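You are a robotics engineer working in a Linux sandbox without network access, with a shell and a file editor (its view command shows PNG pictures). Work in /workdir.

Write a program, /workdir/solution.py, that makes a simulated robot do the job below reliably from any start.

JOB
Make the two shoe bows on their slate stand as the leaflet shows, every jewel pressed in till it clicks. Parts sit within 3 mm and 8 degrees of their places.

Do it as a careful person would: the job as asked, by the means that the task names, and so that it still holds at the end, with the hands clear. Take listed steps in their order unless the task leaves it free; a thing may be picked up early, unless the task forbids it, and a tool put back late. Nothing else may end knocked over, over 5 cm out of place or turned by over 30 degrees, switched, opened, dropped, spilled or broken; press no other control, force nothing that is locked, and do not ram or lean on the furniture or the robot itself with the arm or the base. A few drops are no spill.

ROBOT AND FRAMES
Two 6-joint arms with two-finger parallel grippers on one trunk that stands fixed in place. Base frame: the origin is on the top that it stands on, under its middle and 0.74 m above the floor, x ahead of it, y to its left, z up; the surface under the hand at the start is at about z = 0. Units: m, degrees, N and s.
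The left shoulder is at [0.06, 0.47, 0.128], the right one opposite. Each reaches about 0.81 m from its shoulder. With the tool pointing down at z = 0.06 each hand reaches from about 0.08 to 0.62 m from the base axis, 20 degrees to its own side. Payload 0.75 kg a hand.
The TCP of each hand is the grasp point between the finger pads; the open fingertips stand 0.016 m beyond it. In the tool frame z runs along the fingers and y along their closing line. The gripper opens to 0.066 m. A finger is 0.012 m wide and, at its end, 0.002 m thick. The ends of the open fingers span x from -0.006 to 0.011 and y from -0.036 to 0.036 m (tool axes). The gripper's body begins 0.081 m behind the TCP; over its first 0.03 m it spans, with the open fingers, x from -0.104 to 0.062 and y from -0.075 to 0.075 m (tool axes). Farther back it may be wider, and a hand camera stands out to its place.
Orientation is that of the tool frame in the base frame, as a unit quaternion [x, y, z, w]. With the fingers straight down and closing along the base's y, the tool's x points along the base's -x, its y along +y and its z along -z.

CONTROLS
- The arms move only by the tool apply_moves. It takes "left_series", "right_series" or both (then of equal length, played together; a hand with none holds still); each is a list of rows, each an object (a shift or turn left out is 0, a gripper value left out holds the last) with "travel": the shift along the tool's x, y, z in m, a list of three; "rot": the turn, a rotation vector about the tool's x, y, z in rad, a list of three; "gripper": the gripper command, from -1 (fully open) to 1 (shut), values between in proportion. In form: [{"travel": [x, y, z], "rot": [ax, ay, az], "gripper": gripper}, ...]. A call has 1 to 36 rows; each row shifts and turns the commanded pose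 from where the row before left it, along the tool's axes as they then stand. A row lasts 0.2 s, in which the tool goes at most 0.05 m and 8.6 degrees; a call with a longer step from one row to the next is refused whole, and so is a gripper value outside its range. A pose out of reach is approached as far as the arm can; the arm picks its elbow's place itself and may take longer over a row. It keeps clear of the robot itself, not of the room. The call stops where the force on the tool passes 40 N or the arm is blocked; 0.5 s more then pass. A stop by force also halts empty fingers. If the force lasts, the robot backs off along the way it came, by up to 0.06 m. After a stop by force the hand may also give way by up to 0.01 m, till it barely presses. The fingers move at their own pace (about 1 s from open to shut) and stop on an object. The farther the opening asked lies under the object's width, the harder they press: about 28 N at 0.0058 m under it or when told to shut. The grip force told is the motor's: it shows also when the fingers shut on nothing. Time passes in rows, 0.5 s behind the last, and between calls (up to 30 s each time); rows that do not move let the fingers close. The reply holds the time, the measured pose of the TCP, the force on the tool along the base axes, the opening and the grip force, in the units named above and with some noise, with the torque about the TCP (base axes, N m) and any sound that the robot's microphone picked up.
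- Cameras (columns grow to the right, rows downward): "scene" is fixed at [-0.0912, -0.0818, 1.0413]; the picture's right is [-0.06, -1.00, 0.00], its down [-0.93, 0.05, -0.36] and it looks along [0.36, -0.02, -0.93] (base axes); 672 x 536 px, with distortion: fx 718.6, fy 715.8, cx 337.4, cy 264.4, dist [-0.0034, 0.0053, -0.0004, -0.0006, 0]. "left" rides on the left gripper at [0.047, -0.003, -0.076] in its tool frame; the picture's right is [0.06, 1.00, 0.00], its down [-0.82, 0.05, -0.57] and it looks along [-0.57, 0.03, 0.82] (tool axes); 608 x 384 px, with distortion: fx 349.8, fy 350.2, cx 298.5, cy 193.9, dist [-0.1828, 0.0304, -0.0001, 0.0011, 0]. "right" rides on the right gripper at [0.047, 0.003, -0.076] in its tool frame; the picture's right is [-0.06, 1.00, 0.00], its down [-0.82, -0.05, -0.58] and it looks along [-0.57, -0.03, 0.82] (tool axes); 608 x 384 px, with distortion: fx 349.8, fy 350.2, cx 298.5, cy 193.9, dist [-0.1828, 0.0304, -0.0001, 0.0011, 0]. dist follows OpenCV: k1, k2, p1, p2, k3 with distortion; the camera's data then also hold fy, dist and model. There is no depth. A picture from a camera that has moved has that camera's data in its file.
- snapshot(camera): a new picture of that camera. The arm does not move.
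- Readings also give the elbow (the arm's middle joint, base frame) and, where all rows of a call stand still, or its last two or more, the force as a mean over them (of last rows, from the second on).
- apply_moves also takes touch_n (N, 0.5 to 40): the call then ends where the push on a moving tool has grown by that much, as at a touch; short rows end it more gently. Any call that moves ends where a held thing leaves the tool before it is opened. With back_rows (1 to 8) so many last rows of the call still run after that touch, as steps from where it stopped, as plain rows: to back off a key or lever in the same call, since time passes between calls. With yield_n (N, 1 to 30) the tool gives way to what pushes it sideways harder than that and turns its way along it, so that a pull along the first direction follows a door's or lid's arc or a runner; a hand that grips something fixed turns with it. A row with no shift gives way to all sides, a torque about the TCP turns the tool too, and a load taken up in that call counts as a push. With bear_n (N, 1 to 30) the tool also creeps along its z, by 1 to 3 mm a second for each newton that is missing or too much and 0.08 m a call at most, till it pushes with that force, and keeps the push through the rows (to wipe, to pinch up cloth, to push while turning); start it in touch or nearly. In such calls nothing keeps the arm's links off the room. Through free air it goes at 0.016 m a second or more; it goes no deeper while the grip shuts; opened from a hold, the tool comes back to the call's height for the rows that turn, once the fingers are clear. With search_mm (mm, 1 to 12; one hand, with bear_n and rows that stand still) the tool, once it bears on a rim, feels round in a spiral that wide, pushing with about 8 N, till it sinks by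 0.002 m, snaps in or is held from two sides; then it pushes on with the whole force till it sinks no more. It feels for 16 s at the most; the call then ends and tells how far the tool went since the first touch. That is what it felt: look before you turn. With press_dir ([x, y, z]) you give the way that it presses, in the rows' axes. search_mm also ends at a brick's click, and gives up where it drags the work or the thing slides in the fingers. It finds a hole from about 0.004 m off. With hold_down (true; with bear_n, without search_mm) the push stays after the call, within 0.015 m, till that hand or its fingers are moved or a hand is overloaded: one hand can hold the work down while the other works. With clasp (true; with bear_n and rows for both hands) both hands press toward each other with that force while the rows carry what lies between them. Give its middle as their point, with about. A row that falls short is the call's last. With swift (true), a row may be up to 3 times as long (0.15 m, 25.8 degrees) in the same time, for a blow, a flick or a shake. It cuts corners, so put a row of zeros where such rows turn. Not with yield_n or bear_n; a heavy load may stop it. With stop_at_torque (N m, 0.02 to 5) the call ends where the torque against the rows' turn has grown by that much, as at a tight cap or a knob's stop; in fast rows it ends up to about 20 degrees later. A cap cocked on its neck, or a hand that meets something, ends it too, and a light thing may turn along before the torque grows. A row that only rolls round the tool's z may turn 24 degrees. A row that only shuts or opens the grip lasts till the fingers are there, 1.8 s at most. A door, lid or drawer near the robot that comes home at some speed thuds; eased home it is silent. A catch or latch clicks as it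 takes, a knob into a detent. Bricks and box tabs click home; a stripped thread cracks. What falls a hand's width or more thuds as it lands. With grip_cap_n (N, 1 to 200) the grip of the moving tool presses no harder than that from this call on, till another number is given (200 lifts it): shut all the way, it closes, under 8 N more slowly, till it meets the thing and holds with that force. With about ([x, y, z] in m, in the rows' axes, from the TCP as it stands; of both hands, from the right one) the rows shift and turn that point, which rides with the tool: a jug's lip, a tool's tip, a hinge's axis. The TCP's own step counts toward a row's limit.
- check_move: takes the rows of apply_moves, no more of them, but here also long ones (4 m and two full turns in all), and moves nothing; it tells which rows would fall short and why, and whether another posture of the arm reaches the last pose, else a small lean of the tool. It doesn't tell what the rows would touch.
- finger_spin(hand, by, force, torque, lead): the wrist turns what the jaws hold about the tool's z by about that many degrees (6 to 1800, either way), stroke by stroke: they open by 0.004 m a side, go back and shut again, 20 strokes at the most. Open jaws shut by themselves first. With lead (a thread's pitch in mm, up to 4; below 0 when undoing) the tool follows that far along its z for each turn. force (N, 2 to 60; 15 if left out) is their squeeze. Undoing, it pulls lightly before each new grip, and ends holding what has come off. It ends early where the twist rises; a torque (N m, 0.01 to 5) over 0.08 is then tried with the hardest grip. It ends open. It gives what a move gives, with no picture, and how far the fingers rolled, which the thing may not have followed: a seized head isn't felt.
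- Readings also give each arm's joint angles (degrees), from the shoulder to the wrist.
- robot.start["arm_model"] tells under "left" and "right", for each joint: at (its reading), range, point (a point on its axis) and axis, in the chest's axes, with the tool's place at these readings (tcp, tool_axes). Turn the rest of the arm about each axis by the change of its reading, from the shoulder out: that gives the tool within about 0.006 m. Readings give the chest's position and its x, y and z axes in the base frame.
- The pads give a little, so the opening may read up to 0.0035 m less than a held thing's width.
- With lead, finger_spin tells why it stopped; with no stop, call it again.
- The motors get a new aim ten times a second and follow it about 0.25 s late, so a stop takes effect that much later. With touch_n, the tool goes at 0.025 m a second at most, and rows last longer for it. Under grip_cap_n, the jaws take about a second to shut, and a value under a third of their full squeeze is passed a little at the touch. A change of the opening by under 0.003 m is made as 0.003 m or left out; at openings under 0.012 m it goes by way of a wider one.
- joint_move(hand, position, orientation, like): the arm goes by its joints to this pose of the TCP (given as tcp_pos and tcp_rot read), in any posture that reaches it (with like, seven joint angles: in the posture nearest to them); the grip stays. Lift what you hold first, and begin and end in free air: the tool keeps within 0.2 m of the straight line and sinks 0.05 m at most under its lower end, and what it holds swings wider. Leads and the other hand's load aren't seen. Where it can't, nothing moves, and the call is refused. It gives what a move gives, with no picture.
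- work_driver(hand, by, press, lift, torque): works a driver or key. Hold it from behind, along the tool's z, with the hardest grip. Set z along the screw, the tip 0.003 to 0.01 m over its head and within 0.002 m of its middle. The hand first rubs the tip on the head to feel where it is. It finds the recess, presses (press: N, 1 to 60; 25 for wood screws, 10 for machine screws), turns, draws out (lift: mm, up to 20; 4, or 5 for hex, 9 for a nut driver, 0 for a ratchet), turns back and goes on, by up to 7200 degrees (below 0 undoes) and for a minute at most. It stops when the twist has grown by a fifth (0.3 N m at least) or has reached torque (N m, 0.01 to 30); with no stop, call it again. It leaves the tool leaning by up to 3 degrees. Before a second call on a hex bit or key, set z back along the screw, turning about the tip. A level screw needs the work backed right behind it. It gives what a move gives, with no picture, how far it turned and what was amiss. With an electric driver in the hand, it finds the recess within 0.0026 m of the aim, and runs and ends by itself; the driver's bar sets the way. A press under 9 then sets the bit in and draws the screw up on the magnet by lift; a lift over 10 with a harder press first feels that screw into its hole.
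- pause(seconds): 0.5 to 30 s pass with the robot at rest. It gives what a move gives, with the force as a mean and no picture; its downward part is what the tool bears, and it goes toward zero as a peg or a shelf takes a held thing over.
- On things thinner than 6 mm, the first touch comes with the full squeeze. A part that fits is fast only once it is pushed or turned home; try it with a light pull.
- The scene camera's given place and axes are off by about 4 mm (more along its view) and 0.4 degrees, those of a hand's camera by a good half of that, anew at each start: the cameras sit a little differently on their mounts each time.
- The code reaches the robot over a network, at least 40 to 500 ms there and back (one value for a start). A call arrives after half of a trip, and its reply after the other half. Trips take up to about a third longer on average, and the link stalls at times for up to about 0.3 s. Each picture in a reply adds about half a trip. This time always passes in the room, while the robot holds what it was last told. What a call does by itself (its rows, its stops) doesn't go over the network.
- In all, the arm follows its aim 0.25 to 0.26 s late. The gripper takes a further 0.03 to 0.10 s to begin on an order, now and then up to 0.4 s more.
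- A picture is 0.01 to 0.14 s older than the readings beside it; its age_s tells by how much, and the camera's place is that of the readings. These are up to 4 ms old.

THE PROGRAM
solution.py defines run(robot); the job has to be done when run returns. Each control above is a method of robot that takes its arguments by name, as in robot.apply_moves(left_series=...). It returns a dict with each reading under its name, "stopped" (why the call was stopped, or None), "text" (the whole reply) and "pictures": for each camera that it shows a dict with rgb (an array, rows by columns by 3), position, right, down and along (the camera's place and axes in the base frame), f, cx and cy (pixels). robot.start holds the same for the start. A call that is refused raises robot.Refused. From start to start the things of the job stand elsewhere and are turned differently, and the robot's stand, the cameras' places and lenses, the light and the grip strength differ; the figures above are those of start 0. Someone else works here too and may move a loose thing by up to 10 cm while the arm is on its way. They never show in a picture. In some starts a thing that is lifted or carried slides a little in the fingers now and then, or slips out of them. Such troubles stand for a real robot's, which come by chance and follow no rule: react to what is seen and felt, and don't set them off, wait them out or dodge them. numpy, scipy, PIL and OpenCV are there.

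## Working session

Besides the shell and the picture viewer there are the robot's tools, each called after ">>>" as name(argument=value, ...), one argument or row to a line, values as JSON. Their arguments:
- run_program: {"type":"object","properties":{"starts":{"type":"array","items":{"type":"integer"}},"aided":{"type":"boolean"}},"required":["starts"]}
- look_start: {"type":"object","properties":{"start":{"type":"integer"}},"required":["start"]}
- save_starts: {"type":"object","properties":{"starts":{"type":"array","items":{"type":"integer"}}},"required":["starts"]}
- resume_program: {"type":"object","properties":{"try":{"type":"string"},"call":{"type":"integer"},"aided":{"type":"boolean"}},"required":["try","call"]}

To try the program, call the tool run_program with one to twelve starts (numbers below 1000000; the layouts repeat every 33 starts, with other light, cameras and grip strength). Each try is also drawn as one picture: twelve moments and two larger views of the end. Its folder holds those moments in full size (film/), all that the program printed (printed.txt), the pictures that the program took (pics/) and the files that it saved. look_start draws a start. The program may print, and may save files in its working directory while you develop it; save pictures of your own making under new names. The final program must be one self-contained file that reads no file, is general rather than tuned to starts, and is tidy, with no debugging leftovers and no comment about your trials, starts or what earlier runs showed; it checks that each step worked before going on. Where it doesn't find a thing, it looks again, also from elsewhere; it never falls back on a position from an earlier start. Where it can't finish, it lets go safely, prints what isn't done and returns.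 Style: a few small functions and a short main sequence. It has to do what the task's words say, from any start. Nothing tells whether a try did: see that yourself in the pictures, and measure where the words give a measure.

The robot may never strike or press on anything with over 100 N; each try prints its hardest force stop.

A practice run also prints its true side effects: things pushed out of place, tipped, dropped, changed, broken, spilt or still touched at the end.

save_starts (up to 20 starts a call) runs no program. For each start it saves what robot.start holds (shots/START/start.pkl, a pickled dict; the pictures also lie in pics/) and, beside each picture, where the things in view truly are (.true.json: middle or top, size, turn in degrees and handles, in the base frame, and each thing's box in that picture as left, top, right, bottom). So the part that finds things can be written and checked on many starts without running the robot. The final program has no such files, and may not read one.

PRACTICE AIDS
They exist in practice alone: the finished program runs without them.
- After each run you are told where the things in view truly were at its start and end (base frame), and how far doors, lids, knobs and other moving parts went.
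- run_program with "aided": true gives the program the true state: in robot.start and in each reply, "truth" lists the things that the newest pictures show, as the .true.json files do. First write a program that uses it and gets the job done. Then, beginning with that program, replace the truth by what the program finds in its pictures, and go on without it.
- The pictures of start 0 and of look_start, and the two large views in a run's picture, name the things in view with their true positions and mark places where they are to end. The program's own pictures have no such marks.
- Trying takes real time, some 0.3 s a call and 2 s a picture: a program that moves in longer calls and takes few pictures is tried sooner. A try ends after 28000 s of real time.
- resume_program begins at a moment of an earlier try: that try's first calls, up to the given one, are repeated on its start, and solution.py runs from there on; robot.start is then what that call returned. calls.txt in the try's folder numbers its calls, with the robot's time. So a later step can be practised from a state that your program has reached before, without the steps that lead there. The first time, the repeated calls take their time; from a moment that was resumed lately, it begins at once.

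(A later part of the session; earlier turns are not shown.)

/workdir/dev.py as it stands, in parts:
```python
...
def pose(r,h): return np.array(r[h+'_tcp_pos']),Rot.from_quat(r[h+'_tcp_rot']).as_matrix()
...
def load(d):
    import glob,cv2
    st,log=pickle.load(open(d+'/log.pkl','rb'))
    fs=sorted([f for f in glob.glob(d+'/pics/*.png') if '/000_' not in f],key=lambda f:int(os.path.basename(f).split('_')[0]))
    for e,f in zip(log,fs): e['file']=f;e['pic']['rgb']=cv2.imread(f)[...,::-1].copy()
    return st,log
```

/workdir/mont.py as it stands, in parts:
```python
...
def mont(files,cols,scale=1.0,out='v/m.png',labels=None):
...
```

>>> run_program(
  starts=[0,1,6],
  aided=true,
)

```text
start 0: the program ran to its end; ended at 84 s after 68 calls; force stops 0; side effects: none; picture: runs/006_start0/film.png
truly, at the start (base frame, m): ribbon tail middle [0.241, 0.161, 0.015], turned -121.0 degrees; glitter bow middle [0.4, -0.453, 0.016], turned -102.0 degrees; ribbon tail middle [0.275, -0.339, 0.015], turned -32.0 degrees; glitter bow middle [0.43, 0.199, 0.016], turned 38.0 degrees; knot jewel middle [0.468, 0.086, 0.018], turned -174.0 degrees; knot jewel middle [0.416, -0.211, 0.018], turned -54.0 degrees; round jewel middle [0.367, 0.089, 0.018], turned 134.0 degrees; round jewel middle [0.429, 0.114, 0.018], turned 77.0 degrees; round jewel middle [0.37, -0.11, 0.018], turned 67.0 degrees; round jewel middle [0.461, -0.204, 0.018], turned -104.0 degrees; round jewel middle [0.427, 0.044, 0.018], turned 133.0 degrees; round jewel middle [0.396, -0.011, 0.018], turned -54.0 degrees; round jewel middle [0.467, 0.036, 0.018], turned 44.0 degrees; round jewel middle [0.39, 0.036, 0.018], turned 90.0 degrees; slate bow stand middle [0.283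, -0.08, 0.028], turned -90.0 degrees; bow project board middle [0.345, -0.08, 0.005], turned -90.0 degrees
truly, at the end (base frame, m): ribbon tail middle [0.241, 0.161, 0.015], turned -121.0 degrees; glitter bow middle [0.4, -0.453, 0.016], turned -102.0 degrees; ribbon tail middle [0.275, -0.339, 0.015], turned -32.0 degrees; glitter bow middle [0.43, 0.199, 0.016], turned 38.0 degrees; knot jewel middle [0.468, 0.086, 0.018], turned -174.0 degrees; knot jewel middle [0.416, -0.211, 0.018], turned -54.0 degrees; round jewel middle [0.367, 0.089, 0.018], turned 134.0 degrees; round jewel middle [0.429, 0.114, 0.018], turned 77.0 degrees; round jewel middle [0.37, -0.11, 0.018], turned 67.0 degrees; round jewel middle [0.461, -0.204, 0.018], turned -104.0 degrees; round jewel middle [0.427, 0.044, 0.018], turned 133.0 degrees; round jewel middle [0.396, -0.011, 0.018], turned -54.0 degrees; round jewel middle [0.467, 0.036, 0.018], turned 44.0 degrees; round jewel middle [0.39, 0.036, 0.018], turned 90.0 degrees; napkin middle [0.341, 0.511, 0.016], its own corners [[0.477, 0.509, 0.001], [0.377, 0.469, 0.002], [0.251, 0.572, 0.001], [0.357, 0.633, 0.001]], 31% lying open; slate bow stand middle [0.283, -0.08, 0.028], turned -90.0 degrees
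 -1.5] [ 0.2 -0.1  0. ] [1.9, 2.1, 0.3] None 16.3
right [ 0.28 -0.33  0.15] err [-1.3  1.5  0.2] [ 0.  -0.1  0.2] [2.3, 1.2, 1.2] None 18.1
right [ 0.31 -0.16  0.08] err [-2.9 -2.6  0.5] [ 0.4  0.2 -0.3] [-1.4, -2.0, -1.0] None 20.1
right [ 0.38 -0.23  0.2 ] err [-1.7 -0.3 -7.7] [-0.5  0.9 -0.2] [-0.8, 0.8, -2.7] None 22.4
right [ 0.4  -0.18  0.22] err [-1.2 -2.7 -0.2] [ 0.1  0.1 -0.4] [-3.5, -2.6, -2.0] None 24.4
right [ 0.28 -0.18  0.2 ] err [0.8 0.6 3.9] [ 0.7 -0.8  0.3] [0.9, 0.6, 1.4] None 27.8
right [ 0.25 -0.18  0.2 ] err [ 0.8  0.5 -1.8] [-0.2  0.1  0. ] [1.7, 2.8, 1.9] None 31.2
right [ 0.25 -0.08  0.2 ] err [-0.4 -4.4 -0.7] [-0.6 -0.3  0.2] [-2.2, -2.1, -0.6] None 33.5
right [ 0.28 -0.08  0.15] err [-0.6 -2.5  1.4] [-0.3 -0.2 -0.2] [-2.4, -3.5, -1.2] None 35.5
right [ 0.2  -0.28  0.25] err [-0.3  2.9 -0.3] [ 0.3 -0.3 -0.2] [1.8, 2.1, 0.7] None 38.7
right [ 0.22 -0.08  0.24] err [-1.8 -2.5 -0.6] [-0.1 -0.3  0.1] [-1.2, -3.8, -2.6] None 40.9
left [ 0.22 -0.04  0.24] err [ 1.5 17.3 -0.9] [ 0.3 -0.3 -0.2] [-0.5, 3.9, -1.5] None 46.5
left [ 0.25 -0.04  0.2 ] err [-17.5  18.8  27.1] [ -0.2 -14.    0. ] [-0.8, 2.4, -1.3] None 47.9
left [ 0.18 -0.04  0.15] err [-6.8 17.8 -0.9] [  1.2 -13.4  -0.3] [0.2, -5.2, -0.1] None 50.0
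left [0.28 0.04 0.12] err [ 1.5 19.3 25.6] [  0.8 -13.4   0.4] [1.6, -3.4, -0.7] None 51.8
left [0.28 0.04 0.12] err [-0.4 18.4 26. ] [  1.  -13.    0.4] [3.0, -4.8, 0.9] None 54.0
left [0.28 0.11 0.15] err [-9.3 16.7 28.6] [  0.3 -13.3   0.2] [1.2, -4.3, -0.1] None 56.2
left [0.28 0.21 0.15] err [-8.  17.8 31.6] [  0.1 -13.3   0. ] [2.6, -2.4, 0.7] None 57.8
left [0.31 0.04 0.08] err [ 4.9 21.3 42.5] [ -0.2 -13.3   0.1] [-1.6, 4.1, -1.0] None 59.8
left [0.38 0.11 0.2 ] err [-21.2  18.9  43.5] [  0.7 -12.9   0.1] [0.7, -1.0, -0.9] None 62.0
left [0.4  0.06 0.22] err [-28.1  21.4  59.7] [ -0.4 -13.5   0.4] [-4.3, 5.6, -4.2] None 64.0
left [0.28 0.06 0.2 ] err [-19.7  20.8  33.5] [ -0.2 -13.9  -0.3] [-1.6, 5.4, -2.5] None 67.2
left [0.25 0.06 0.2 ] err [-18.9  17.6  19. ] [  0.8 -13.1  -0.2] [0.6, -5.0, 1.6] None 70.6
left [ 0.25 -0.04  0.2 ] err [-20.6  21.6  25.5] [  0.1 -13.7  -0.5] [-1.2, 5.8, -2.2] None 72.9
left [ 0.28 -0.04  0.15] err [-10.3  19.8  35.1] [ -0.1 -13.7  -0.4] [-1.7, 5.2, -2.4] None 75.2
left [0.2  0.16 0.25] err [-29.4  17.    9.9] [  0.1 -13.7   0.1] [0.1, -3.6, 0.6] None 78.5
left [ 0.22 -0.04  0.24] err [-27.2  20.6  16.9] [  0.2 -13.9  -0.1] [-1.7, 5.2, -1.8] None 80.7
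real 1798143928.5361917 129.4726014137268

start 1: the program ran to its end; ended at 106 s after 68 calls; force stops 0; side effects: none; picture: runs/006_start1/film.png
truly, at the start (base frame, m): ribbon tail middle [0.186, 0.272, 0.011], turned 87.0 degrees; glitter bow middle [0.393, -0.338, 0.016], turned -105.0 degrees; ribbon tail middle [0.264, -0.34, 0.015], turned 89.0 degrees; glitter bow middle [0.438, 0.29, 0.016], turned -101.0 degrees; knot jewel middle [0.42, 0.12, 0.018], turned -90.0 degrees; knot jewel middle [0.472, 0.048, 0.018], turned 96.0 degrees; round jewel middle [0.395, 0.17, 0.018], turned 130.0 degrees; round jewel middle [0.421, -0.133, 0.018], turned -154.0 degrees; round jewel middle [0.376, -0.229, 0.018], turned 57.0 degrees; round jewel middle [0.478, -0.061, 0.018], turned 57.0 degrees; round jewel middle [0.482, 0.106, 0.018], turned 37.0 degrees; round jewel middle [0.392, -0.039, 0.018], turned 32.0 degrees; round jewel middle [0.43, 0.167, 0.018], turned -90.0 degrees; round jewel middle [0.38, 0.092, 0.018], turned 48.0 degrees; slate bow stand middle [0.283, -0.03, 0.028], turned -90.0 degrees; bow project board middle [0.345, -0.03, 0.005], turned -90.0 degrees
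truly, at the end (base frame, m): ribbon tail middle [0.186, 0.272, 0.011], turned 87.0 degrees; glitter bow middle [0.393, -0.338, 0.016], turned -105.0 degrees; ribbon tail middle [0.264, -0.34, 0.015], turned 89.0 degrees; glitter bow middle [0.438, 0.29, 0.016], turned -101.0 degrees; knot jewel middle [0.42, 0.12, 0.018], turned -90.0 degrees; knot jewel middle [0.472, 0.048, 0.018], turned 96.0 degrees; round jewel middle [0.395, 0.17, 0.018], turned 130.0 degrees; round jewel middle [0.421, -0.133, 0.018], turned -154.0 degrees; round jewel middle [0.478, -0.061, 0.018], turned 57.0 degrees; round jewel middle [0.482, 0.106, 0.018], turned 37.0 degrees; round jewel middle [0.392, -0.039, 0.018], turned 32.0 degrees; round jewel middle [0.43, 0.167, 0.018], turned -90.0 degrees; round jewel middle [0.38, 0.092, 0.018], turned 48.0 degrees; napkin middle [0.341, 0.561, 0.016], its own corners [[0.477, 0.559, 0.001], [0.377, 0.519, 0.002], [0.251, 0.622, 0.001], [0.357, 0.683, 0.001]], 31% lying open; blue t-shirt middle [0.379, -0.645, 0.036], its own corners (two of the hem, then the upper outer ends) [[0.375, -0.566, 0.005], [0.383, -0.638, 0.005], [0.281, -0.694, 0.005], [0.456, -0.59, 0.005]], the middle of its top edge [0.356, -0.729, 0.009], 20% lying open; laundry tub middle [0.37, -0.642, 0.045], turned 0.0 degrees
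] [0.2 0.3 0. ] [1.4, 3.9, 0.7] None 20.5
right [ 0.28 -0.28  0.15] err [ 0.2  0.1 -0.5] [ 0.4 -0.1  0.2] [3.0, 1.6, 1.0] None 22.8
right [ 0.31 -0.11  0.08] err [-1.8 -2.3  3.5] [ 0.8 -0.   0. ] [-2.9, -3.1, -1.0] None 25.4
right [ 0.38 -0.18  0.2 ] err [ -1.3  -1.1 -10.1] [-0.5  1.1 -0.2] [0.3, 0.7, -2.7] None 28.3
right [ 0.4  -0.13  0.22] err [-0.9 -2.9  1.6] [ 0.5  0.1 -0.5] [-4.0, -5.2, -2.1] None 30.9
right [ 0.28 -0.13  0.2 ] err [ 2.4 -1.1  3.2] [ 1.  -0.6  0.2] [-0.8, -0.7, -0.4] None 34.7
right [ 0.25 -0.13  0.2 ] err [ 0.8  0.  -2.5] [-0.2  0.2  0. ] [2.6, 3.9, 1.4] None 38.8
right [ 0.25 -0.03  0.2 ] err [ 0.3 -5.2 -0.2] [-0.  -0.3  0.4] [-2.4, -4.7, -2.3] None 41.6
right [ 0.28 -0.03  0.15] err [-0.5 -4.1  2.1] [ 0.4 -0.2  0.3] [-1.5, -2.7, -1.1] None 44.3
right [ 0.2  -0.23  0.25] err [ 0.2  0.5 -0.6] [ 0.4 -0.3 -0.2] [2.5, 3.5, 1.0] None 48.2
right [ 0.22 -0.03  0.24] err [-1.1 -4.5  1.4] [ 0.2 -0.3  0.5] [-2.9, -4.9, -3.9] None 51.2
left [ 0.22 -0.03  0.24] err [1.5 7.6 2.3] [ 0.  -0.5  0. ] [0.1, 1.2, -0.3] None 58.0
left [ 0.25 -0.03  0.2 ] err [-22.    8.4  33.1] [  0.3 -17.    0.2] [0.0, 1.2, 0.3] None 59.8
left [ 0.18 -0.03  0.15] err [-10.1   7.8   1.1] [  1.5 -16.1  -0.5] [0.3, -6.6, -0.1] None 62.4
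left [0.28 0.05 0.12] err [ 0.9  8.7 32.1] [  1.3 -16.5  -0.1] [2.4, -4.7, -0.3] None 64.9
left [0.28 0.05 0.12] err [-2.2  8.3 34.8] [  1.4 -15.9   0.3] [2.5, -5.0, 1.3] None 67.8
left [0.28 0.12 0.15] err [-11.6   7.3  36.7] [  0.7 -16.4  -0. ] [1.3, -4.4, 0.5] None 70.6
left [0.28 0.22 0.15] err [-9.6  7.8 40.6] [  0.8 -16.5  -0.3] [2.0, -1.4, 0.7] None 72.8
left [0.31 0.05 0.08] err [ 7.2 12.2 53.6] [  0.  -16.1  -0.2] [-1.9, 2.4, -0.7] None 75.5
left [0.38 0.12 0.2 ] err [-28.    6.4  56.9] [  1.1 -15.6   0.1] [0.1, -0.7, -1.7] None 78.4
left [0.4  0.07 0.22] err [-35.7  10.6  71.9] [  0.5 -16.    0.1] [-1.6, 2.8, -1.7] None 81.2
left [0.28 0.07 0.2 ] err [-23.9   8.6  39.7] [  0.5 -16.6  -0.4] [-1.1, 5.2, -2.0] None 85.3
left [0.25 0.07 0.2 ] err [-23.8   6.9  24. ] [  1.4 -16.1  -0.2] [0.8, -5.0, 1.4] None 89.5
left [ 0.25 -0.03  0.2 ] err [-24.   11.6  29. ] [  0.8 -16.9  -0.4] [-2.1, 5.3, -1.7] None 92.5
left [ 0.28 -0.03  0.15] err [-12.6   9.   40.4] [  0.5 -16.3  -0.2] [-2.4, 5.0, -1.2] None 95.2
left [0.2  0.17 0.25] err [-35.4   7.4  13.8] [  0.4 -16.5   0.5] [0.3, -3.3, 1.3] None 99.0
left [ 0.22 -0.03  0.24] err [-34.4  11.1  19.5] [  0.7 -16.7  -0.2] [-0.7, 5.2, -2.8] None 101.8
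real 1798143928.670448 153.67823243141174

start 6: the program ran to its end; ended at 72 s after 68 calls; force stops 0; side effects: none; picture: runs/006_start6/film.png
truly, at the start (base frame, m): ribbon tail middle [0.197, 0.321, 0.013], turned -128.0 degrees; glitter bow middle [0.444, -0.331, 0.016], turned -169.0 degrees; ribbon tail middle [0.291, -0.335, 0.015], turned -85.0 degrees; glitter bow middle [0.43, 0.315, 0.016], turned -178.0 degrees; knot jewel middle [0.466, 0.172, 0.018], turned 118.0 degrees; knot jewel middle [0.432, 0.01, 0.018], turned -169.0 degrees; round jewel middle [0.39, 0.107, 0.018], turned 90.0 degrees; round jewel middle [0.451, 0.221, 0.018], turned -101.0 degrees; round jewel middle [0.384, 0.067, 0.018], turned 46.0 degrees; round jewel middle [0.421, -0.05, 0.018], turned -78.0 degrees; round jewel middle [0.504, 0.006, 0.009], turned -42.0 degrees; round jewel middle [0.401, -0.201, 0.018], turned 59.0 degrees; round jewel middle [0.483, -0.082, 0.018], turned 73.0 degrees; round jewel middle [0.373, -0.072, 0.018], turned -73.0 degrees; slate bow stand middle [0.283, 0.02, 0.028], turned -90.0 degrees; bow project board middle [0.345, 0.02, 0.005], turned -90.0 degrees
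truly, at the end (base frame, m): ribbon tail middle [0.197, 0.321, 0.013], turned -128.0 degrees; glitter bow middle [0.444, -0.331, 0.016], turned -169.0 degrees; ribbon tail middle [0.291, -0.335, 0.015], turned -85.0 degrees; glitter bow middle [0.43, 0.315, 0.016], turned -178.0 degrees; knot jewel middle [0.466, 0.172, 0.018], turned 118.0 degrees; knot jewel middle [0.432, 0.01, 0.018], turned -169.0 degrees; round jewel middle [0.39, 0.107, 0.018], turned 90.0 degrees; round jewel middle [0.451, 0.221, 0.018], turned -101.0 degrees; round jewel middle [0.384, 0.067, 0.018], turned 46.0 degrees; round jewel middle [0.421, -0.05, 0.018], turned -78.0 degrees; round jewel middle [0.504, 0.006, 0.009], turned -42.0 degrees; round jewel middle [0.401, -0.201, 0.018], turned 59.0 degrees; round jewel middle [0.483, -0.082, 0.018], turned 73.0 degrees; round jewel middle [0.373, -0.072, 0.018], turned -73.0 degrees; napkin middle [0.341, 0.611, 0.016], its own corners [[0.477, 0.609, 0.001], [0.377, 0.569, 0.002], [0.251, 0.672, 0.001], [0.357, 0.733, 0.001]], 31% lying open; blue t-shirt middle [0.379, -0.595, 0.036], its own corners (two of the hem, then the upper outer ends) [[0.375, -0.516, 0.005], [0.383, -0.588, 0.005], [0.281, -0.644, 0.005], [0.456, -0.54, 0.005]], the middle of its top edge [0.356, -0.679, 0.009], 20% lying open
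 [3.1, 4.8, 0.2] None 12.8
right [ 0.28 -0.13  0.15] err [-6.1  0.2 22.4] [ -0.  -10.1  -0.2] [1.7, 4.6, 1.3] None 14.7
right [ 0.28 -0.23  0.15] err [-6.7 -0.5 24.1] [ -0.1 -10.6   0. ] [1.1, 0.3, 0.7] None 15.9
right [ 0.31 -0.06  0.08] err [ 2.1 -4.1 33.3] [  0.4 -10.1  -0.1] [-2.7, -3.2, -1.5] None 17.6
right [ 0.38 -0.13  0.2 ] err [-17.5  -0.2  31.7] [-0.8 -9.4 -0.1] [0.7, 0.8, -2.0] None 19.4
right [ 0.4  -0.08  0.22] err [-20.9  -4.1  46.5] [  0.4 -10.1  -0.5] [-4.0, -5.0, -3.3] None 21.1
right [ 0.28 -0.08  0.2 ] err [-14.6  -3.2  26.2] [  0.4 -10.6   0.3] [-2.1, -6.6, -2.8] None 24.0
right [ 0.25 -0.08  0.2 ] err [-13.8  -0.3  15.2] [-0.7 -9.8  0.2] [1.1, 4.4, 1.1] None 27.0
right [0.25 0.02 0.2 ] err [-14.   -4.5  19.5] [ -0.3 -10.4   0.1] [-1.9, -5.4, -2.5] None 28.9
right [0.28 0.02 0.15] err [-9.9 -2.4 27. ] [ -0.  -10.    0.5] [-1.3, -3.9, -2.0] None 30.5
right [ 0.2  -0.18  0.25] err [-22.7   0.9   8.8] [  0.2 -10.3  -0.6] [1.8, 3.4, 1.7] None 33.4
right [0.22 0.02 0.24] err [-21.3  -3.4  13.4] [ -0.3 -10.6   0.2] [-1.6, -6.6, -3.2] None 35.2
left [0.22 0.02 0.24] err [ 0.4  0.7 -1.5] [ 0.5 -0.2 -0.2] [-1.8, 4.4, -2.6] None 40.6
left [0.25 0.02 0.2 ] err [ 3.1  0.7 -0.6] [ 0.8 -0.8  0.6] [-3.2, 5.4, -2.0] None 41.9
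left [0.18 0.02 0.15] err [ -0.6  -1.8 -10.3] [ 1.6  0.1 -0. ] [0.3, -5.7, -0.1] None 43.6
left [0.28 0.1  0.12] err [3.7 2.  0.8] [ 0.1 -0.9  0.3] [-2.1, 2.3, -0.7] None 45.0
left [0.28 0.1  0.12] err [ 2.  -0.2 -6.9] [1.  0.4 0.5] [3.6, -4.9, -0.3] None 46.9
left [0.28 0.17 0.15] err [ 0.9 -1.7 -3.4] [0.7 0.1 0.1] [3.0, -3.2, 0.5] None 48.9
left [0.28 0.27 0.15] err [ 0.4 -0.7 -1.3] [ 0.5 -0.1 -0.2] [2.0, -1.8, 0.7] None 50.2
left [0.31 0.1  0.08] err [ 0.1  3.1 -0.8] [ 0.  0. -0.] [-1.8, 2.6, -0.4] None 51.8
left [0.38 0.17 0.2 ] err [ 1.7  0.2 -9.9] [1.1 0.9 0.4] [1.0, -0.9, -1.0] None 53.7
left [0.4  0.12 0.22] err [0.2 1.3 0.1] [ 0.1 -0.1  0.4] [-3.3, 4.1, -1.8] None 55.4
left [0.28 0.12 0.2 ] err [1.8 1.  0. ] [ 0.2 -0.4 -0.2] [-2.3, 4.1, -2.1] None 58.2
left [0.25 0.12 0.2 ] err [ 1.9 -1.3 -5.6] [ 1.1  0.3 -0.3] [2.5, -4.2, 0.8] None 61.2
left [0.25 0.02 0.2 ] err [ 1.3  2.3 -1.2] [ 0.7 -0.4 -0.2] [-1.4, 4.3, -1.9] None 63.1
left [0.28 0.02 0.15] err [ 0.8  1.7 -1. ] [0.4 0.  0. ] [-2.2, 3.5, -0.7] None 64.8
left [0.2  0.22 0.25] err [ 1.  -2.7 -1.6] [ 0.7 -0.1  0.1] [1.5, -2.7, 1.8] None 67.8
left [0.22 0.02 0.24] err [ 0.   1.  -1.2] [ 0.5 -0.3  0. ] [-1.2, 4.4, -1.0] None 69.7
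real 1798143926.193114 115.34519505500793
```

```bash
cd /workdir; cat > geo.py <<'E'
import numpy as np, cv2
from scipy.spatial.transform import Rotation as Rot
def camRT(p): return np.stack([p['right'],p['down'],p['along']],1).astype(float),np.array(p['position'],float)
def orth(R):
    u,s,v=np.linalg.svd(R);return u@v
def projc(p,X):
    x=X[...,0]/X[...,2];y=X[...,1]/X[...,2];k1,k2,p1,p2,k3=p['dist'];r2=x*x+y*y;f=1+k1*r2+k2*r2*r2
    return np.stack([p['f']*(x*f+2*p1*x*y+p2*(r2+2*x*x))+p['cx'],p['fy']*(y*f+p1*(r2+2*y*y)+2*p2*x*y)+p['cy']],-1)
def proj(p,X,R=None,t=None):
    if R is None: R,t=camRT(p)
    return projc(p,(np.asarray(X,float)-t)@R)
def rays(p,uv):
    K=np.array([[p['f'],0,p['cx']],[0,p['fy'],p['cy']],[0,0,1]])
    n=cv2.undistortPointsIter(np.asarray(uv,np.float64).reshape(-1,1,2),K,np.array(p['dist'],float),None,None,(3,30,1e-9)).reshape(-1,2)
    return np.c_[n,np.ones(len(n))]
def rect(cx,cy,z,a,b,n=40):
    c=np.array([[cx-a,cy-b,z],[cx+a,cy-b,z],[cx+a,cy+b,z],[cx-a,cy+b,z]])
    return np.concatenate([np.linspace(c[i],c[(i+1)%4],n,endpoint=False) for i in range(4)])
def draw(im,uv,col=(255,0,255),s=1,r=1):
    for u,v in uv:
        if abs(u)<5000 and abs(v)<5000: cv2.circle(im,(int(round((u+.5)*s-.5)),int(round((v+.5)*s-.5))),r,col,-1)
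E
python3 - <<'E'
from dev import *;from geo import *;from mont import mont
st,log=load('runs/006_start0')
ims=[]
for e in log[:16]:
    p=e['pic'];im=p['rgb'][...,::-1].copy()
    R,t=camRT(p)
    for X in (rect(.283,-.08,.02,.0575,.165),rect(.345,-.08,.01,.14,.38)):
        c=(X-t)@R; X=X[(c[:,2]>0)&(np.hypot(c[:,0],c[:,1])<1.3*c[:,2])]
        draw(im,proj(p,X))
    ims.append(im)
mont(ims,4,0.8,'v/m1.png')
E
```

```text
(no output)
```

View /workdir/v/m1.png

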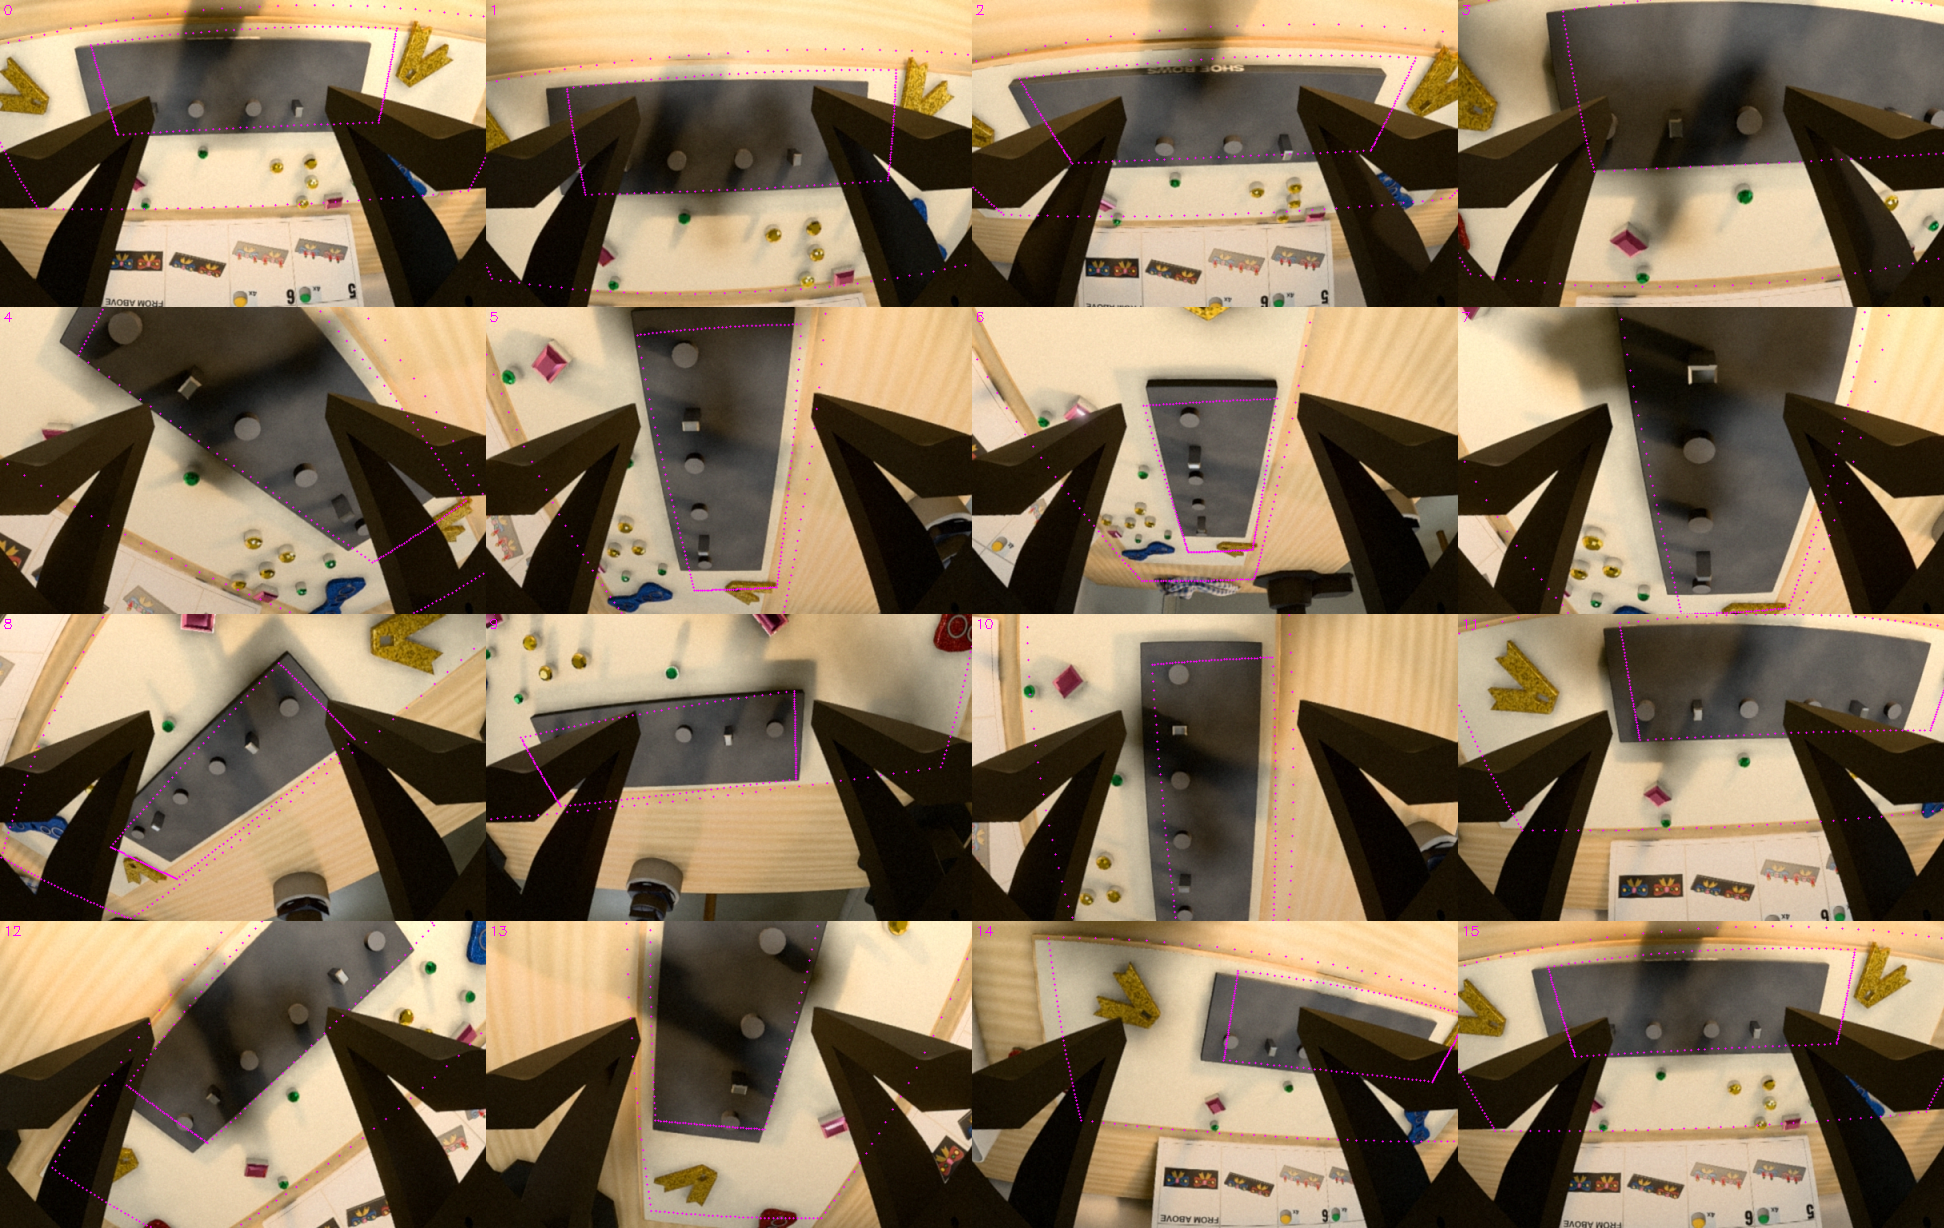

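```bash
cd /workdir; cat > fit0.py <<'E'
from dev import *;from geo import *;from mont import mont
from scipy.ndimage import map_coordinates,gaussian_filter1d
def side(c,i,n): return np.linspace(c[i],c[(i+1)%4],n+2)[1:-1]
def boxpts(cx,cy,a,b,z0,z1,t,n=(20,50)):
    c=np.array([[cx-a,cy-b,0],[cx+a,cy-b,0],[cx+a,cy+b,0],[cx-a,cy+b,0]]);N=np.array([[0,-1,0],[1,0,0],[0,1,0],[-1,0,0.]])
    X=[];Nn=[];T=[]
    for i in range(4):
        s=side(c,i,n[i%2]);s[:,2]=z0 if (t-c[i])@N[i]>0 else z1
        X.append(s);Nn.append(np.tile(N[i],(len(s),1)));T.append(np.tile(np.cross([0,0,1],N[i]),(len(s),1)))
    return np.concatenate(X),np.concatenate(Nn),np.concatenate(T)
def search(img,mask,p,R,t,X,N,T,rng,thr):
    c=(X-t)@R;ok=(c[:,2]>0.02)&(np.hypot(c[:,0],c[:,1])<1.35*c[:,2])
    X,N,T=X[ok],N[ok],T[ok]
    uv=proj(p,X,R,t);tg=proj(p,X+1e-4*T,R,t)-uv;n=np.c_[-tg[:,1],tg[:,0]];n/=np.linalg.norm(n,axis=1)[:,None]
    n*=np.sign(((proj(p,X+1e-4*N,R,t)-uv)*n).sum(1))[:,None]
    s=np.arange(-rng-3,rng+3.1,0.5);P=uv[:,None]+s[None,:,None]*n[:,None]
    tg=np.c_[-n[:,1],n[:,0]]
    v=sum(map_coordinates(img,[P[...,1]+k*tg[:,None,1],P[...,0]+k*tg[:,None,0]],order=1,mode='nearest') for k in(-2,-1,0,1,2))/5
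    m=map_coordinates(mask.astype(float),[P[...,1],P[...,0]],order=0,cval=1)>0
    g=gaussian_filter1d(v,2,axis=1,order=1)*2;g[m]=0;g[:,:6]=0;g[:,-6:]=0
    k=g.argmax(1).clip(1,len(s)-2);i=np.arange(len(k));a,b,c=g[i,k-1],g[i,k],g[i,k+1]
    ok=(b>thr)&(a>0)&(c>0)
    off=s[k]+0.25*(a-c)/np.minimum(a-2*b+c,-1e-9)
    return X[ok],(uv+off[:,None]*n)[ok],n[ok]
def gn(p,R,t,X,U,n,sig,R0,t0,it=5):
    for _ in range(it):
        def res(d): return ((proj(p,X,Rot.from_rotvec(d[:3]).as_matrix()@R,t+d[3:])-U)*n).sum(1)
        r=res(np.zeros(6));J=np.stack([(res(e*1e-6)-r)/1e-6 for e in np.eye(6)],1)
        w=1/(1+(r/sig)**2)**2/sig**2
        pr=np.r_[Rot.from_matrix(R@R0.T).as_rotvec(),t-t0];W=np.diag(1/np.array([.08]*3+[.015]*3)**2)
        H=J.T@(J*w[:,None])+W
        d=-np.linalg.solve(H,J.T@(w*r)+W@pr)
        R=Rot.from_rotvec(d[:3]).as_matrix()@R;t=t+d[3:]
    return R,t,r,H
def fit(p,mask,sy,h=0.02,inset=0.004,sx=0.283):
    rgb=p['rgb'].astype(float);L=rgb.mean(2);sat=(rgb[...,0]-rgb[...,2])/(rgb.sum(2)+20)
    R0,t0=camRT(p);R0=orth(R0);R,t=R0,t0
    for rng,sig in((45,25),(35,12),(20,5),(8,2),(5,1.5),(3,.7),(3,.5)):
        A=[search(L,mask,p,R,t,*boxpts(sx,sy,.0575,.165,.01,h,t),rng,5)]
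        if rng<9: A.append(search(sat,mask,p,R,t,*boxpts(.345,sy,.14-inset,.38-inset,.01,.01,t,(30,80)),rng,.008))
        X,U,n=[np.concatenate(a) for a in zip(*A)]
        R,t,r,H=gn(p,R,t,X,U,n,sig,R0,t0)
    return R,t,r,U,H,len(A[0][0])
def fmask(log,h):
    m=np.max([e['pic']['rgb'].mean(2) for e in log if e['cam']==h],0)<125
    m=cv2.morphologyEx(m.astype(np.uint8),cv2.MORPH_OPEN,np.ones((3,3)))
    return cv2.dilate(m,np.ones((9,9)))>0
if __name__=='__main__':
    st,log=load('runs/006_start0');mask=fmask(log,'right')
    for h in(.018,.019,.02,.021,.022):
      for inset in(.003,.004,.005,.006):
       for sx in (.2825,.283):
        c=[np.mean(np.minimum(fit(e['pic'],mask,-.08,h,inset,sx)[2]**2,1)) for e in log[:16]]
        print(h,inset,sx,np.mean(c).round(3),end=' | ')
      print()
E
python3 fit0.py
```

```text
0.018 0.003 0.2825 0.224 | 0.018 0.003 0.283 0.196 | 0.018 0.004 0.2825 0.224 | 0.018 0.004 0.283 0.217 | 0.018 0.005 0.2825 0.215 | 0.018 0.005 0.283 0.209 | 0.018 0.006 0.2825 0.194 | 0.018 0.006 0.283 0.203 | 
0.019 0.003 0.2825 0.23 | 0.019 0.003 0.283 0.202 | 0.019 0.004 0.2825 0.216 | 0.019 0.004 0.283 0.225 | 0.019 0.005 0.2825 0.182 | 0.019 0.005 0.283 0.196 | 0.019 0.006 0.2825 0.168 | 0.019 0.006 0.283 0.149 | 
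0.02 0.003 0.2825 0.235 | 0.02 0.003 0.283 0.193 | 0.02 0.004 0.2825 0.194 | 0.02 0.004 0.283 0.216 | 0.02 0.005 0.2825 0.122 | 0.02 0.005 0.283 0.145 | 0.02 0.006 0.2825 0.151 | 0.02 0.006 0.283 0.106 | 
0.021 0.003 0.2825 0.238 | 0.021 0.003 0.283 0.201 | 0.021 0.004 0.2825 0.16 | 0.021 0.004 0.283 0.203 | 0.021 0.005 0.2825 0.091 | 0.021 0.005 0.283 0.107 | 0.021 0.006 0.2825 0.187 | 0.021 0.006 0.283 0.119 | 
0.022 0.003 0.2825 0.231 | 0.022 0.003 0.283 0.219 | 0.022 0.004 0.2825 0.143 | 0.022 0.004 0.283 0.188 | 0.022 0.005 0.2825 0.112 | 0.022 0.005 0.283 0.109 | 0.022 0.006 0.2825 0.226 | 0.022 0.006 0.283 0.19 | 
```

```bash
cd /workdir; cat > fit1.py <<'E'
from fit0 import *
out=[];ims=[]
for s,sy in((0,-.08),(1,-.03),(6,.02)):
    st,log=load(f'runs/006_start{s}')
    for h in('right','left'):
        mask=fmask(log,h)
        for e in log:
            if e['cam']!=h: continue
            p=e['pic'];R,t,r,U,H,n=fit(p,mask,sy,.021,.005,.2825)
            R0,t0=camRT(p);R0=orth(R0);q,Q=pose(e['r'],h)
            dR=R@R0.T;tcp=dR@(q-t0)+t
            sd=np.sqrt(np.diag(np.linalg.inv(H)))
            out.append(dict(s=s,h=h,R=R,t=t,H=H,e={k:v for k,v in e.items() if k!='pic'},R0=R0,t0=t0,am=st['arm_model'][h],c=np.mean(np.minimum(r**2,1))))
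            if s!=6: print(s,h[0],np.round(e['r'][h+'_joint angles']).astype(int),'rot',Rot.from_matrix(dR).as_rotvec(degrees=True).round(1),'tool',(Q.T@Rot.from_matrix(dR).as_rotvec(degrees=True)).round(1),'tcp',((tcp-q)*1e3).round(1),'c %.2f'%out[-1]['c'],n,len(r))
pickle.dump(out,open('cal0.pkl','wb'))
E
python3 fit1.py
```

```text
0 r [68 12  0 72  0 96 68] rot [3.1 0.5 3.5] tool [-3.1  0.5 -3.5] tcp [-9.1  6.7  6.9] c 0.23 109 220
0 r [ 56  21   0  68  16 101  58] rot [ 4.4 -0.   2.5] tool [-3.3 -0.  -3.8] tcp [-5.3  7.1  6.9] c 0.07 85 185
0 r [ 80  10   0  95 -15  74  84] rot [1.8 1.3 3.3] tool [-2.6  1.3 -2.7] tcp [-11.6   7.1   5.6] c 0.13 93 197
0 r [51 11  0 98  8 78 49] rot [ 3.8 -0.5  2.5] tool [-3.3 -0.5 -3.1] tcp [-4.3 14.4  6.2] c 0.06 77 116
0 r [ 55   8   0 102   0  71  10] rot [ 3.1 -0.2  2.8] tool [-2.1 -2.3 -2.8] tcp [-6.3  7.6  6.6] c 0.07 67 123
0 r [ 48  -4   0 110   0  74 -42] rot [ 3.  -0.4  2.9] tool [ 0.4 -3.  -2.9] tcp [-6.3  6.2  6.9] c 0.03 120 195
0 r [ 22 -21   0 128  15  68 -73] rot [ 2.3 -2.6  2.3] tool [ 1.9 -2.3 -2.9] tcp [-2.   1.8  8.7] c 0.05 140 264
0 r [ 51  12   0 103   0  65 -39] rot [ 3.  -0.3  2.6] tool [ 0.3 -3.  -2.7] tcp [-5.1  5.4  6.4] c 0.02 91 125
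0 r [ 37   8   0  86   0  86 -98] rot [ 2.8 -0.7  3.3] tool [ 2.4 -1.4 -3.4] tcp [-2.7  5.5  7.8] c 0.06 104 204
0 r [  40   17    0   69    0   94 -134] rot [ 3.  -0.1  3.5] tool [ 2.9 -0.2 -3.5] tcp [-1.8  4.4  5.4] c 0.02 101 139
0 r [ 60  14   0  79 -13 107 -32] rot [3.  1.8 3.3] tool [-0.3 -3.  -3.8] tcp [-8.5  8.1  2.4] c 0.02 110 163
0 r [57 -2  0 98  0 84 57] rot [ 3.3 -0.3  3.3] tool [-3.3 -0.3 -3.3] tcp [-8.8  6.8  6.4] c 0.18 98 176
0 r [ 60  12   0  80   9  86 104] rot [ 3.7 -0.5  3. ] tool [-2.5  2.2 -3.4] tcp [-6.3  5.7  7.9] c 0.04 90 137
0 r [ 61  18   0  80   0  82 141] rot [3.2 0.1 3.2] tool [-0.5  3.1 -3.1] tcp [-6.8  6.8  7.1] c 0.02 82 163
0 r [ 54 -23   0 109   0  94  44] rot [ 3.1 -0.2  3.5] tool [-3.  -0.7 -3.5] tcp [-8.6  7.7  6.9] c 0.20 84 216
0 r [68 12  0 73  0 96 68] rot [3.2 0.5 3.5] tool [-3.2  0.4 -3.5] tcp [-9.1  6.6  7. ] c 0.25 109 220
0 l [ 72  45   0  17   0 118  72] rot [ 0.3 -5.   1.5] tool [-0.3 -5.  -1.5] tcp [-7.5 -6.3  1.8] c 0.24 119 192
0 l [ 68  47   0  16   7 119  72] rot [ 0.6 -4.9  1.7] tool [-0.4 -4.9 -1.7] tcp [-6.5 -6.6  0.3] c 0.26 109 213
0 l [ 88  29   0  68 -28  84  91] rot [-1.1 -5.2 -2.2] tool [ 1.9 -5.3  1.3] tcp [ -9.4 -10.8   8.4] c 0.09 106 151
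0 l [63 22  0 76 -3 82 64] rot [ 2.5 -1.7 -0.9] tool [-2.4 -1.8  1. ] tcp [ 9.6 -8.5  1.1] c 0.12 44 56
0 l [ 67  19   0  81 -13  76  25] rot [ 0.8 -5.3 -1.8] tool [-4.  -3.5  1.9] tcp [-3.9 -7.4  7.4] c 0.05 63 146
0 l [ 64   5   0  94 -13  76 -23] rot [ 1.1 -5.1 -1.8] tool [-5.1  0.6  2. ] tcp [-1.2 -5.2  8.3] c 0.03 128 219
0 l [ 49 -19   0 120   0  58 -43] rot [ 2.3 -4.5 -1.9] tool [-3.7  1.8  3.4] tcp [-0.5  1.   6.6] c 0.05 140 285
0 l [ 63  22   0  81 -12  71 -24] rot [ 1.2 -5.  -2.1] tool [-5.   0.6  2.4] tcp [-2.8 -6.2  7.4] c 0.04 110 169
0 l [ 54  14   0  70 -11  89 -82] rot [ 2.2 -5.2 -0.5] tool [-2.3  5.1  0.9] tcp [-1.4 -4.2  9.4] c 0.03 140 230
0 l [  56   27    0   43  -11  102 -122] rot [ 1.8 -4.8  0.7] tool [ 1.5  4.9 -0.3] tcp [-0.9 -5.2  9.1] c 0.02 71 175
0 l [ 72  30   0  49 -23 119 -23] rot [ 0.6 -5.7 -0.4] tool [-5.3  0.5 -1.9] tcp [-4.8 -8.6  8.2] c 0.04 84 149
0 l [ 72  11   0  79 -13  87  72] rot [ 0.1 -5.4 -1.2] tool [ 0.1 -5.5  1.1] tcp [-3.8 -7.5  8. ] c 0.05 61 108
0 l [ 72  28   0  51  -4  92 116] rot [ 0.1 -4.7 -0.2] tool [ 3.2 -3.4  0.7] tcp [-4.1 -8.7 10.7] c 0.15 69 147
0 l [ 72  34   0  48 -13  93 150] rot [ 0.5 -5.5 -0.5] tool [ 5.4 -1.4  0.6] tcp [-3.9 -8.8  7.2] c 0.04 51 127
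0 l [ 78 -11   0  97 -13  91  67] rot [-0.3 -5.6 -0.8] tool [-0.5 -5.6  0.7] tcp [-2.  -7.1  6.9] c 0.06 88 152
0 l [ 80  34   0  35 -14 108  75] rot [-0.4 -5.2  0.6] tool [ 0.2 -5.2 -0.7] tcp [-6.6 -7.6  6. ] c 0.02 85 147
1 r [ 70  23   0  56   0 101  70] rot [-1.1  0.7  1.5] tool [ 1.1  0.7 -1.5] tcp [-2.8 -6.6  3. ] c 0.26 105 209
1 r [ 60  32   0  51  17 106  64] rot [-0.5  1.   1.8] tool [ 1.1  1.  -1.5] tcp [-0.6 -6.1  5.6] c 0.05 96 193
1 r [ 81  19   0  82 -15  78  84] rot [-1.8  0.6  0.8] tool [ 1.5  0.6 -1.3] tcp [-1.4 -6.4  1.7] c 0.05 101 181
1 r [55 17  0 88  8 80 53] rot [-0.6  1.2  1.5] tool [ 0.9  1.2 -1.3] tcp [-1.9 -5.3  4.5] c 0.03 69 109
1 r [58 15  0 91  0 74 14] rot [-1.1  1.1  1.3] tool [ 0.   1.5 -1.3] tcp [-0.6 -7.8  3.3] c 0.04 77 115
1 r [ 53   4   0 102   0  75 -37] rot [-1.1  1.2  1.4] tool [-1.2  1.1 -1.4] tcp [ 1.1 -7.5  4. ] c 0.02 126 188
1 r [ 32 -16   0 124  14  65 -64] rot [-0.5  1.   1.6] tool [-1.4  0.5 -1.3] tcp [ 0.1 -6.5  2.9] c 0.06 130 247
1 r [ 55  19   0  92   0  68 -35] rot [-1.1  1.1  1.3] tool [-1.1  1.1 -1.3] tcp [ 1.5 -8.9  3.4] c 0.03 85 113
1 r [ 42  15   0  78   0  89 -93] rot [-0.9  1.4  1.6] tool [-1.6 -0.3 -1.6] tcp [ 3.8 -4.8  4.7] c 0.12 108 203
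1 r [  45   25    0   56    0   99 -130] rot [-0.8  1.7  1.5] tool [-0.9 -1.6 -1.5] tcp [ 4.9 -3.9  2.7] c 0.03 105 151
1 r [ 62  24   0  65 -12 112 -30] rot [-1.3  1.6  1. ] tool [-1.1  1.3 -1.5] tcp [ 1.2 -5.6  6.2] c 0.02 101 155
1 r [61  6  0 88  0 86 61] rot [-0.8  1.2  1.5] tool [ 0.8  1.2 -1.5] tcp [-2.7 -6.3  4.7] c 0.09 88 158
1 r [ 62  21   0  67   9  89 107] rot [-0.8  0.8  1.7] tool [ 1.4  0.  -1.5] tcp [-1.6 -3.8  4. ] c 0.05 85 140
1 r [ 63  26   0  67   0  86 143] rot [-0.9  0.9  1.4] tool [ 1.1 -0.7 -1.4] tcp [-0.2 -2.2  3.9] c 0.02 78 166
1 r [ 60 -16   0 102   0  93  50] rot [-0.8  1.1  1.7] tool [ 0.6  1.3 -1.7] tcp [-3.2 -7.3  4.6] c 0.18 76 199
1 r [ 70  22   0  57   0 101  70] rot [-1.1  0.7  1.5] tool [ 1.1  0.7 -1.5] tcp [-2.8 -6.7  3. ] c 0.27 103 206
1 l [ 72  46   0  14   0 120  72] rot [-2.1  4.1 -2.1] tool [2.1 4.1 2.1] tcp [-5.3  1.5 11.6] c 0.24 108 223
1 l [ 70  48   0  13   3 121  72] rot [-2.8  3.9 -2.1] tool [2.6 3.9 2.3] tcp [-4.7  0.8 14.6] c 0.22 104 222
1 l [ 89  29   0  68 -31  84  92] rot [-0.6  5.1  1. ] tool [ 0.1  5.2 -1. ] tcp [-9.   5.5  1.4] c 0.06 110 193
1 l [64 21  0 76 -6 82 65] rot [-3.2  4.2  0.9] tool [ 3.1  4.2 -1.1] tcp [-9.1  0.6  8.8] c 0.04 53 83
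1 l [ 69  18   0  81 -16  77  27] rot [-2.7  4.8  1.1] tool [ 5.   1.8 -1.7] tcp [-10.8   3.7   6.8] c 0.02 66 145
1 l [ 66   4   0  94 -16  76 -21] rot [-2.7  4.7  1.1] tool [ 4.8 -2.3 -1.7] tcp [-10.9   5.5   5.8] c 0.03 139 257
1 l [ 51 -20   0 120  -4  58 -40] rot [-3.7  3.6  1.3] tool [ 2.9 -3.2 -3.1] tcp [-9.6  4.4  7.9] c 0.05 139 272
1 l [ 64  21   0  81 -15  72 -22] rot [-2.9  4.7  1.4] tool [ 4.7 -2.4 -2.2] tcp [-8.2  7.4  6.8] c 0.02 87 160
1 l [ 56  13   0  69 -14  90 -80] rot [-3.2  4.  -0.4] tool [ 0.6 -5.1 -0.4] tcp [-8.   5.   7.7] c 0.03 126 222
1 l [  58   26    0   42  -14  103 -122] rot [-2.9  4.  -1.4] tool [-2.9 -4.2  0.6] tcp [-4.   5.8  7.9] c 0.04 107 180
1 l [ 73  30   0  49 -26 119 -23] rot [-2.1  5.6 -0.3] tool [ 5.2 -2.2  2.1] tcp [-7.5  4.4  4.8] c 0.01 118 186
1 l [ 74  10   0  79 -16  88  74] rot [-2.2  4.7  0.2] tool [ 2.1  4.7 -0.7] tcp [-11.3   2.2   5.6] c 0.03 79 135
1 l [ 74  27   0  52  -8  92 117] rot [-2.5  5.1 -0.8] tool [-1.7  5.4 -0.2] tcp [-6.3  0.9 15.7] c 0.14 88 171
1 l [ 73  34   0  48 -16  93 151] rot [-2.   4.6 -0.2] tool [-4.2  2.8 -0.3] tcp [-5.   1.4  8. ] c 0.05 69 151
1 l [ 81 -12   0  97 -16  92  70] rot [-1.7  4.9 -0.1] tool [ 2.4  4.6 -0.3] tcp [-15.2   3.2   4.8] c 0.06 90 194
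1 l [ 82  34   0  36 -18 108  76] rot [-1.5  4.6 -1.4] tool [1.9 4.6 1. ] tcp [-9.2  3.3  6.6] c 0.07 120 215
```

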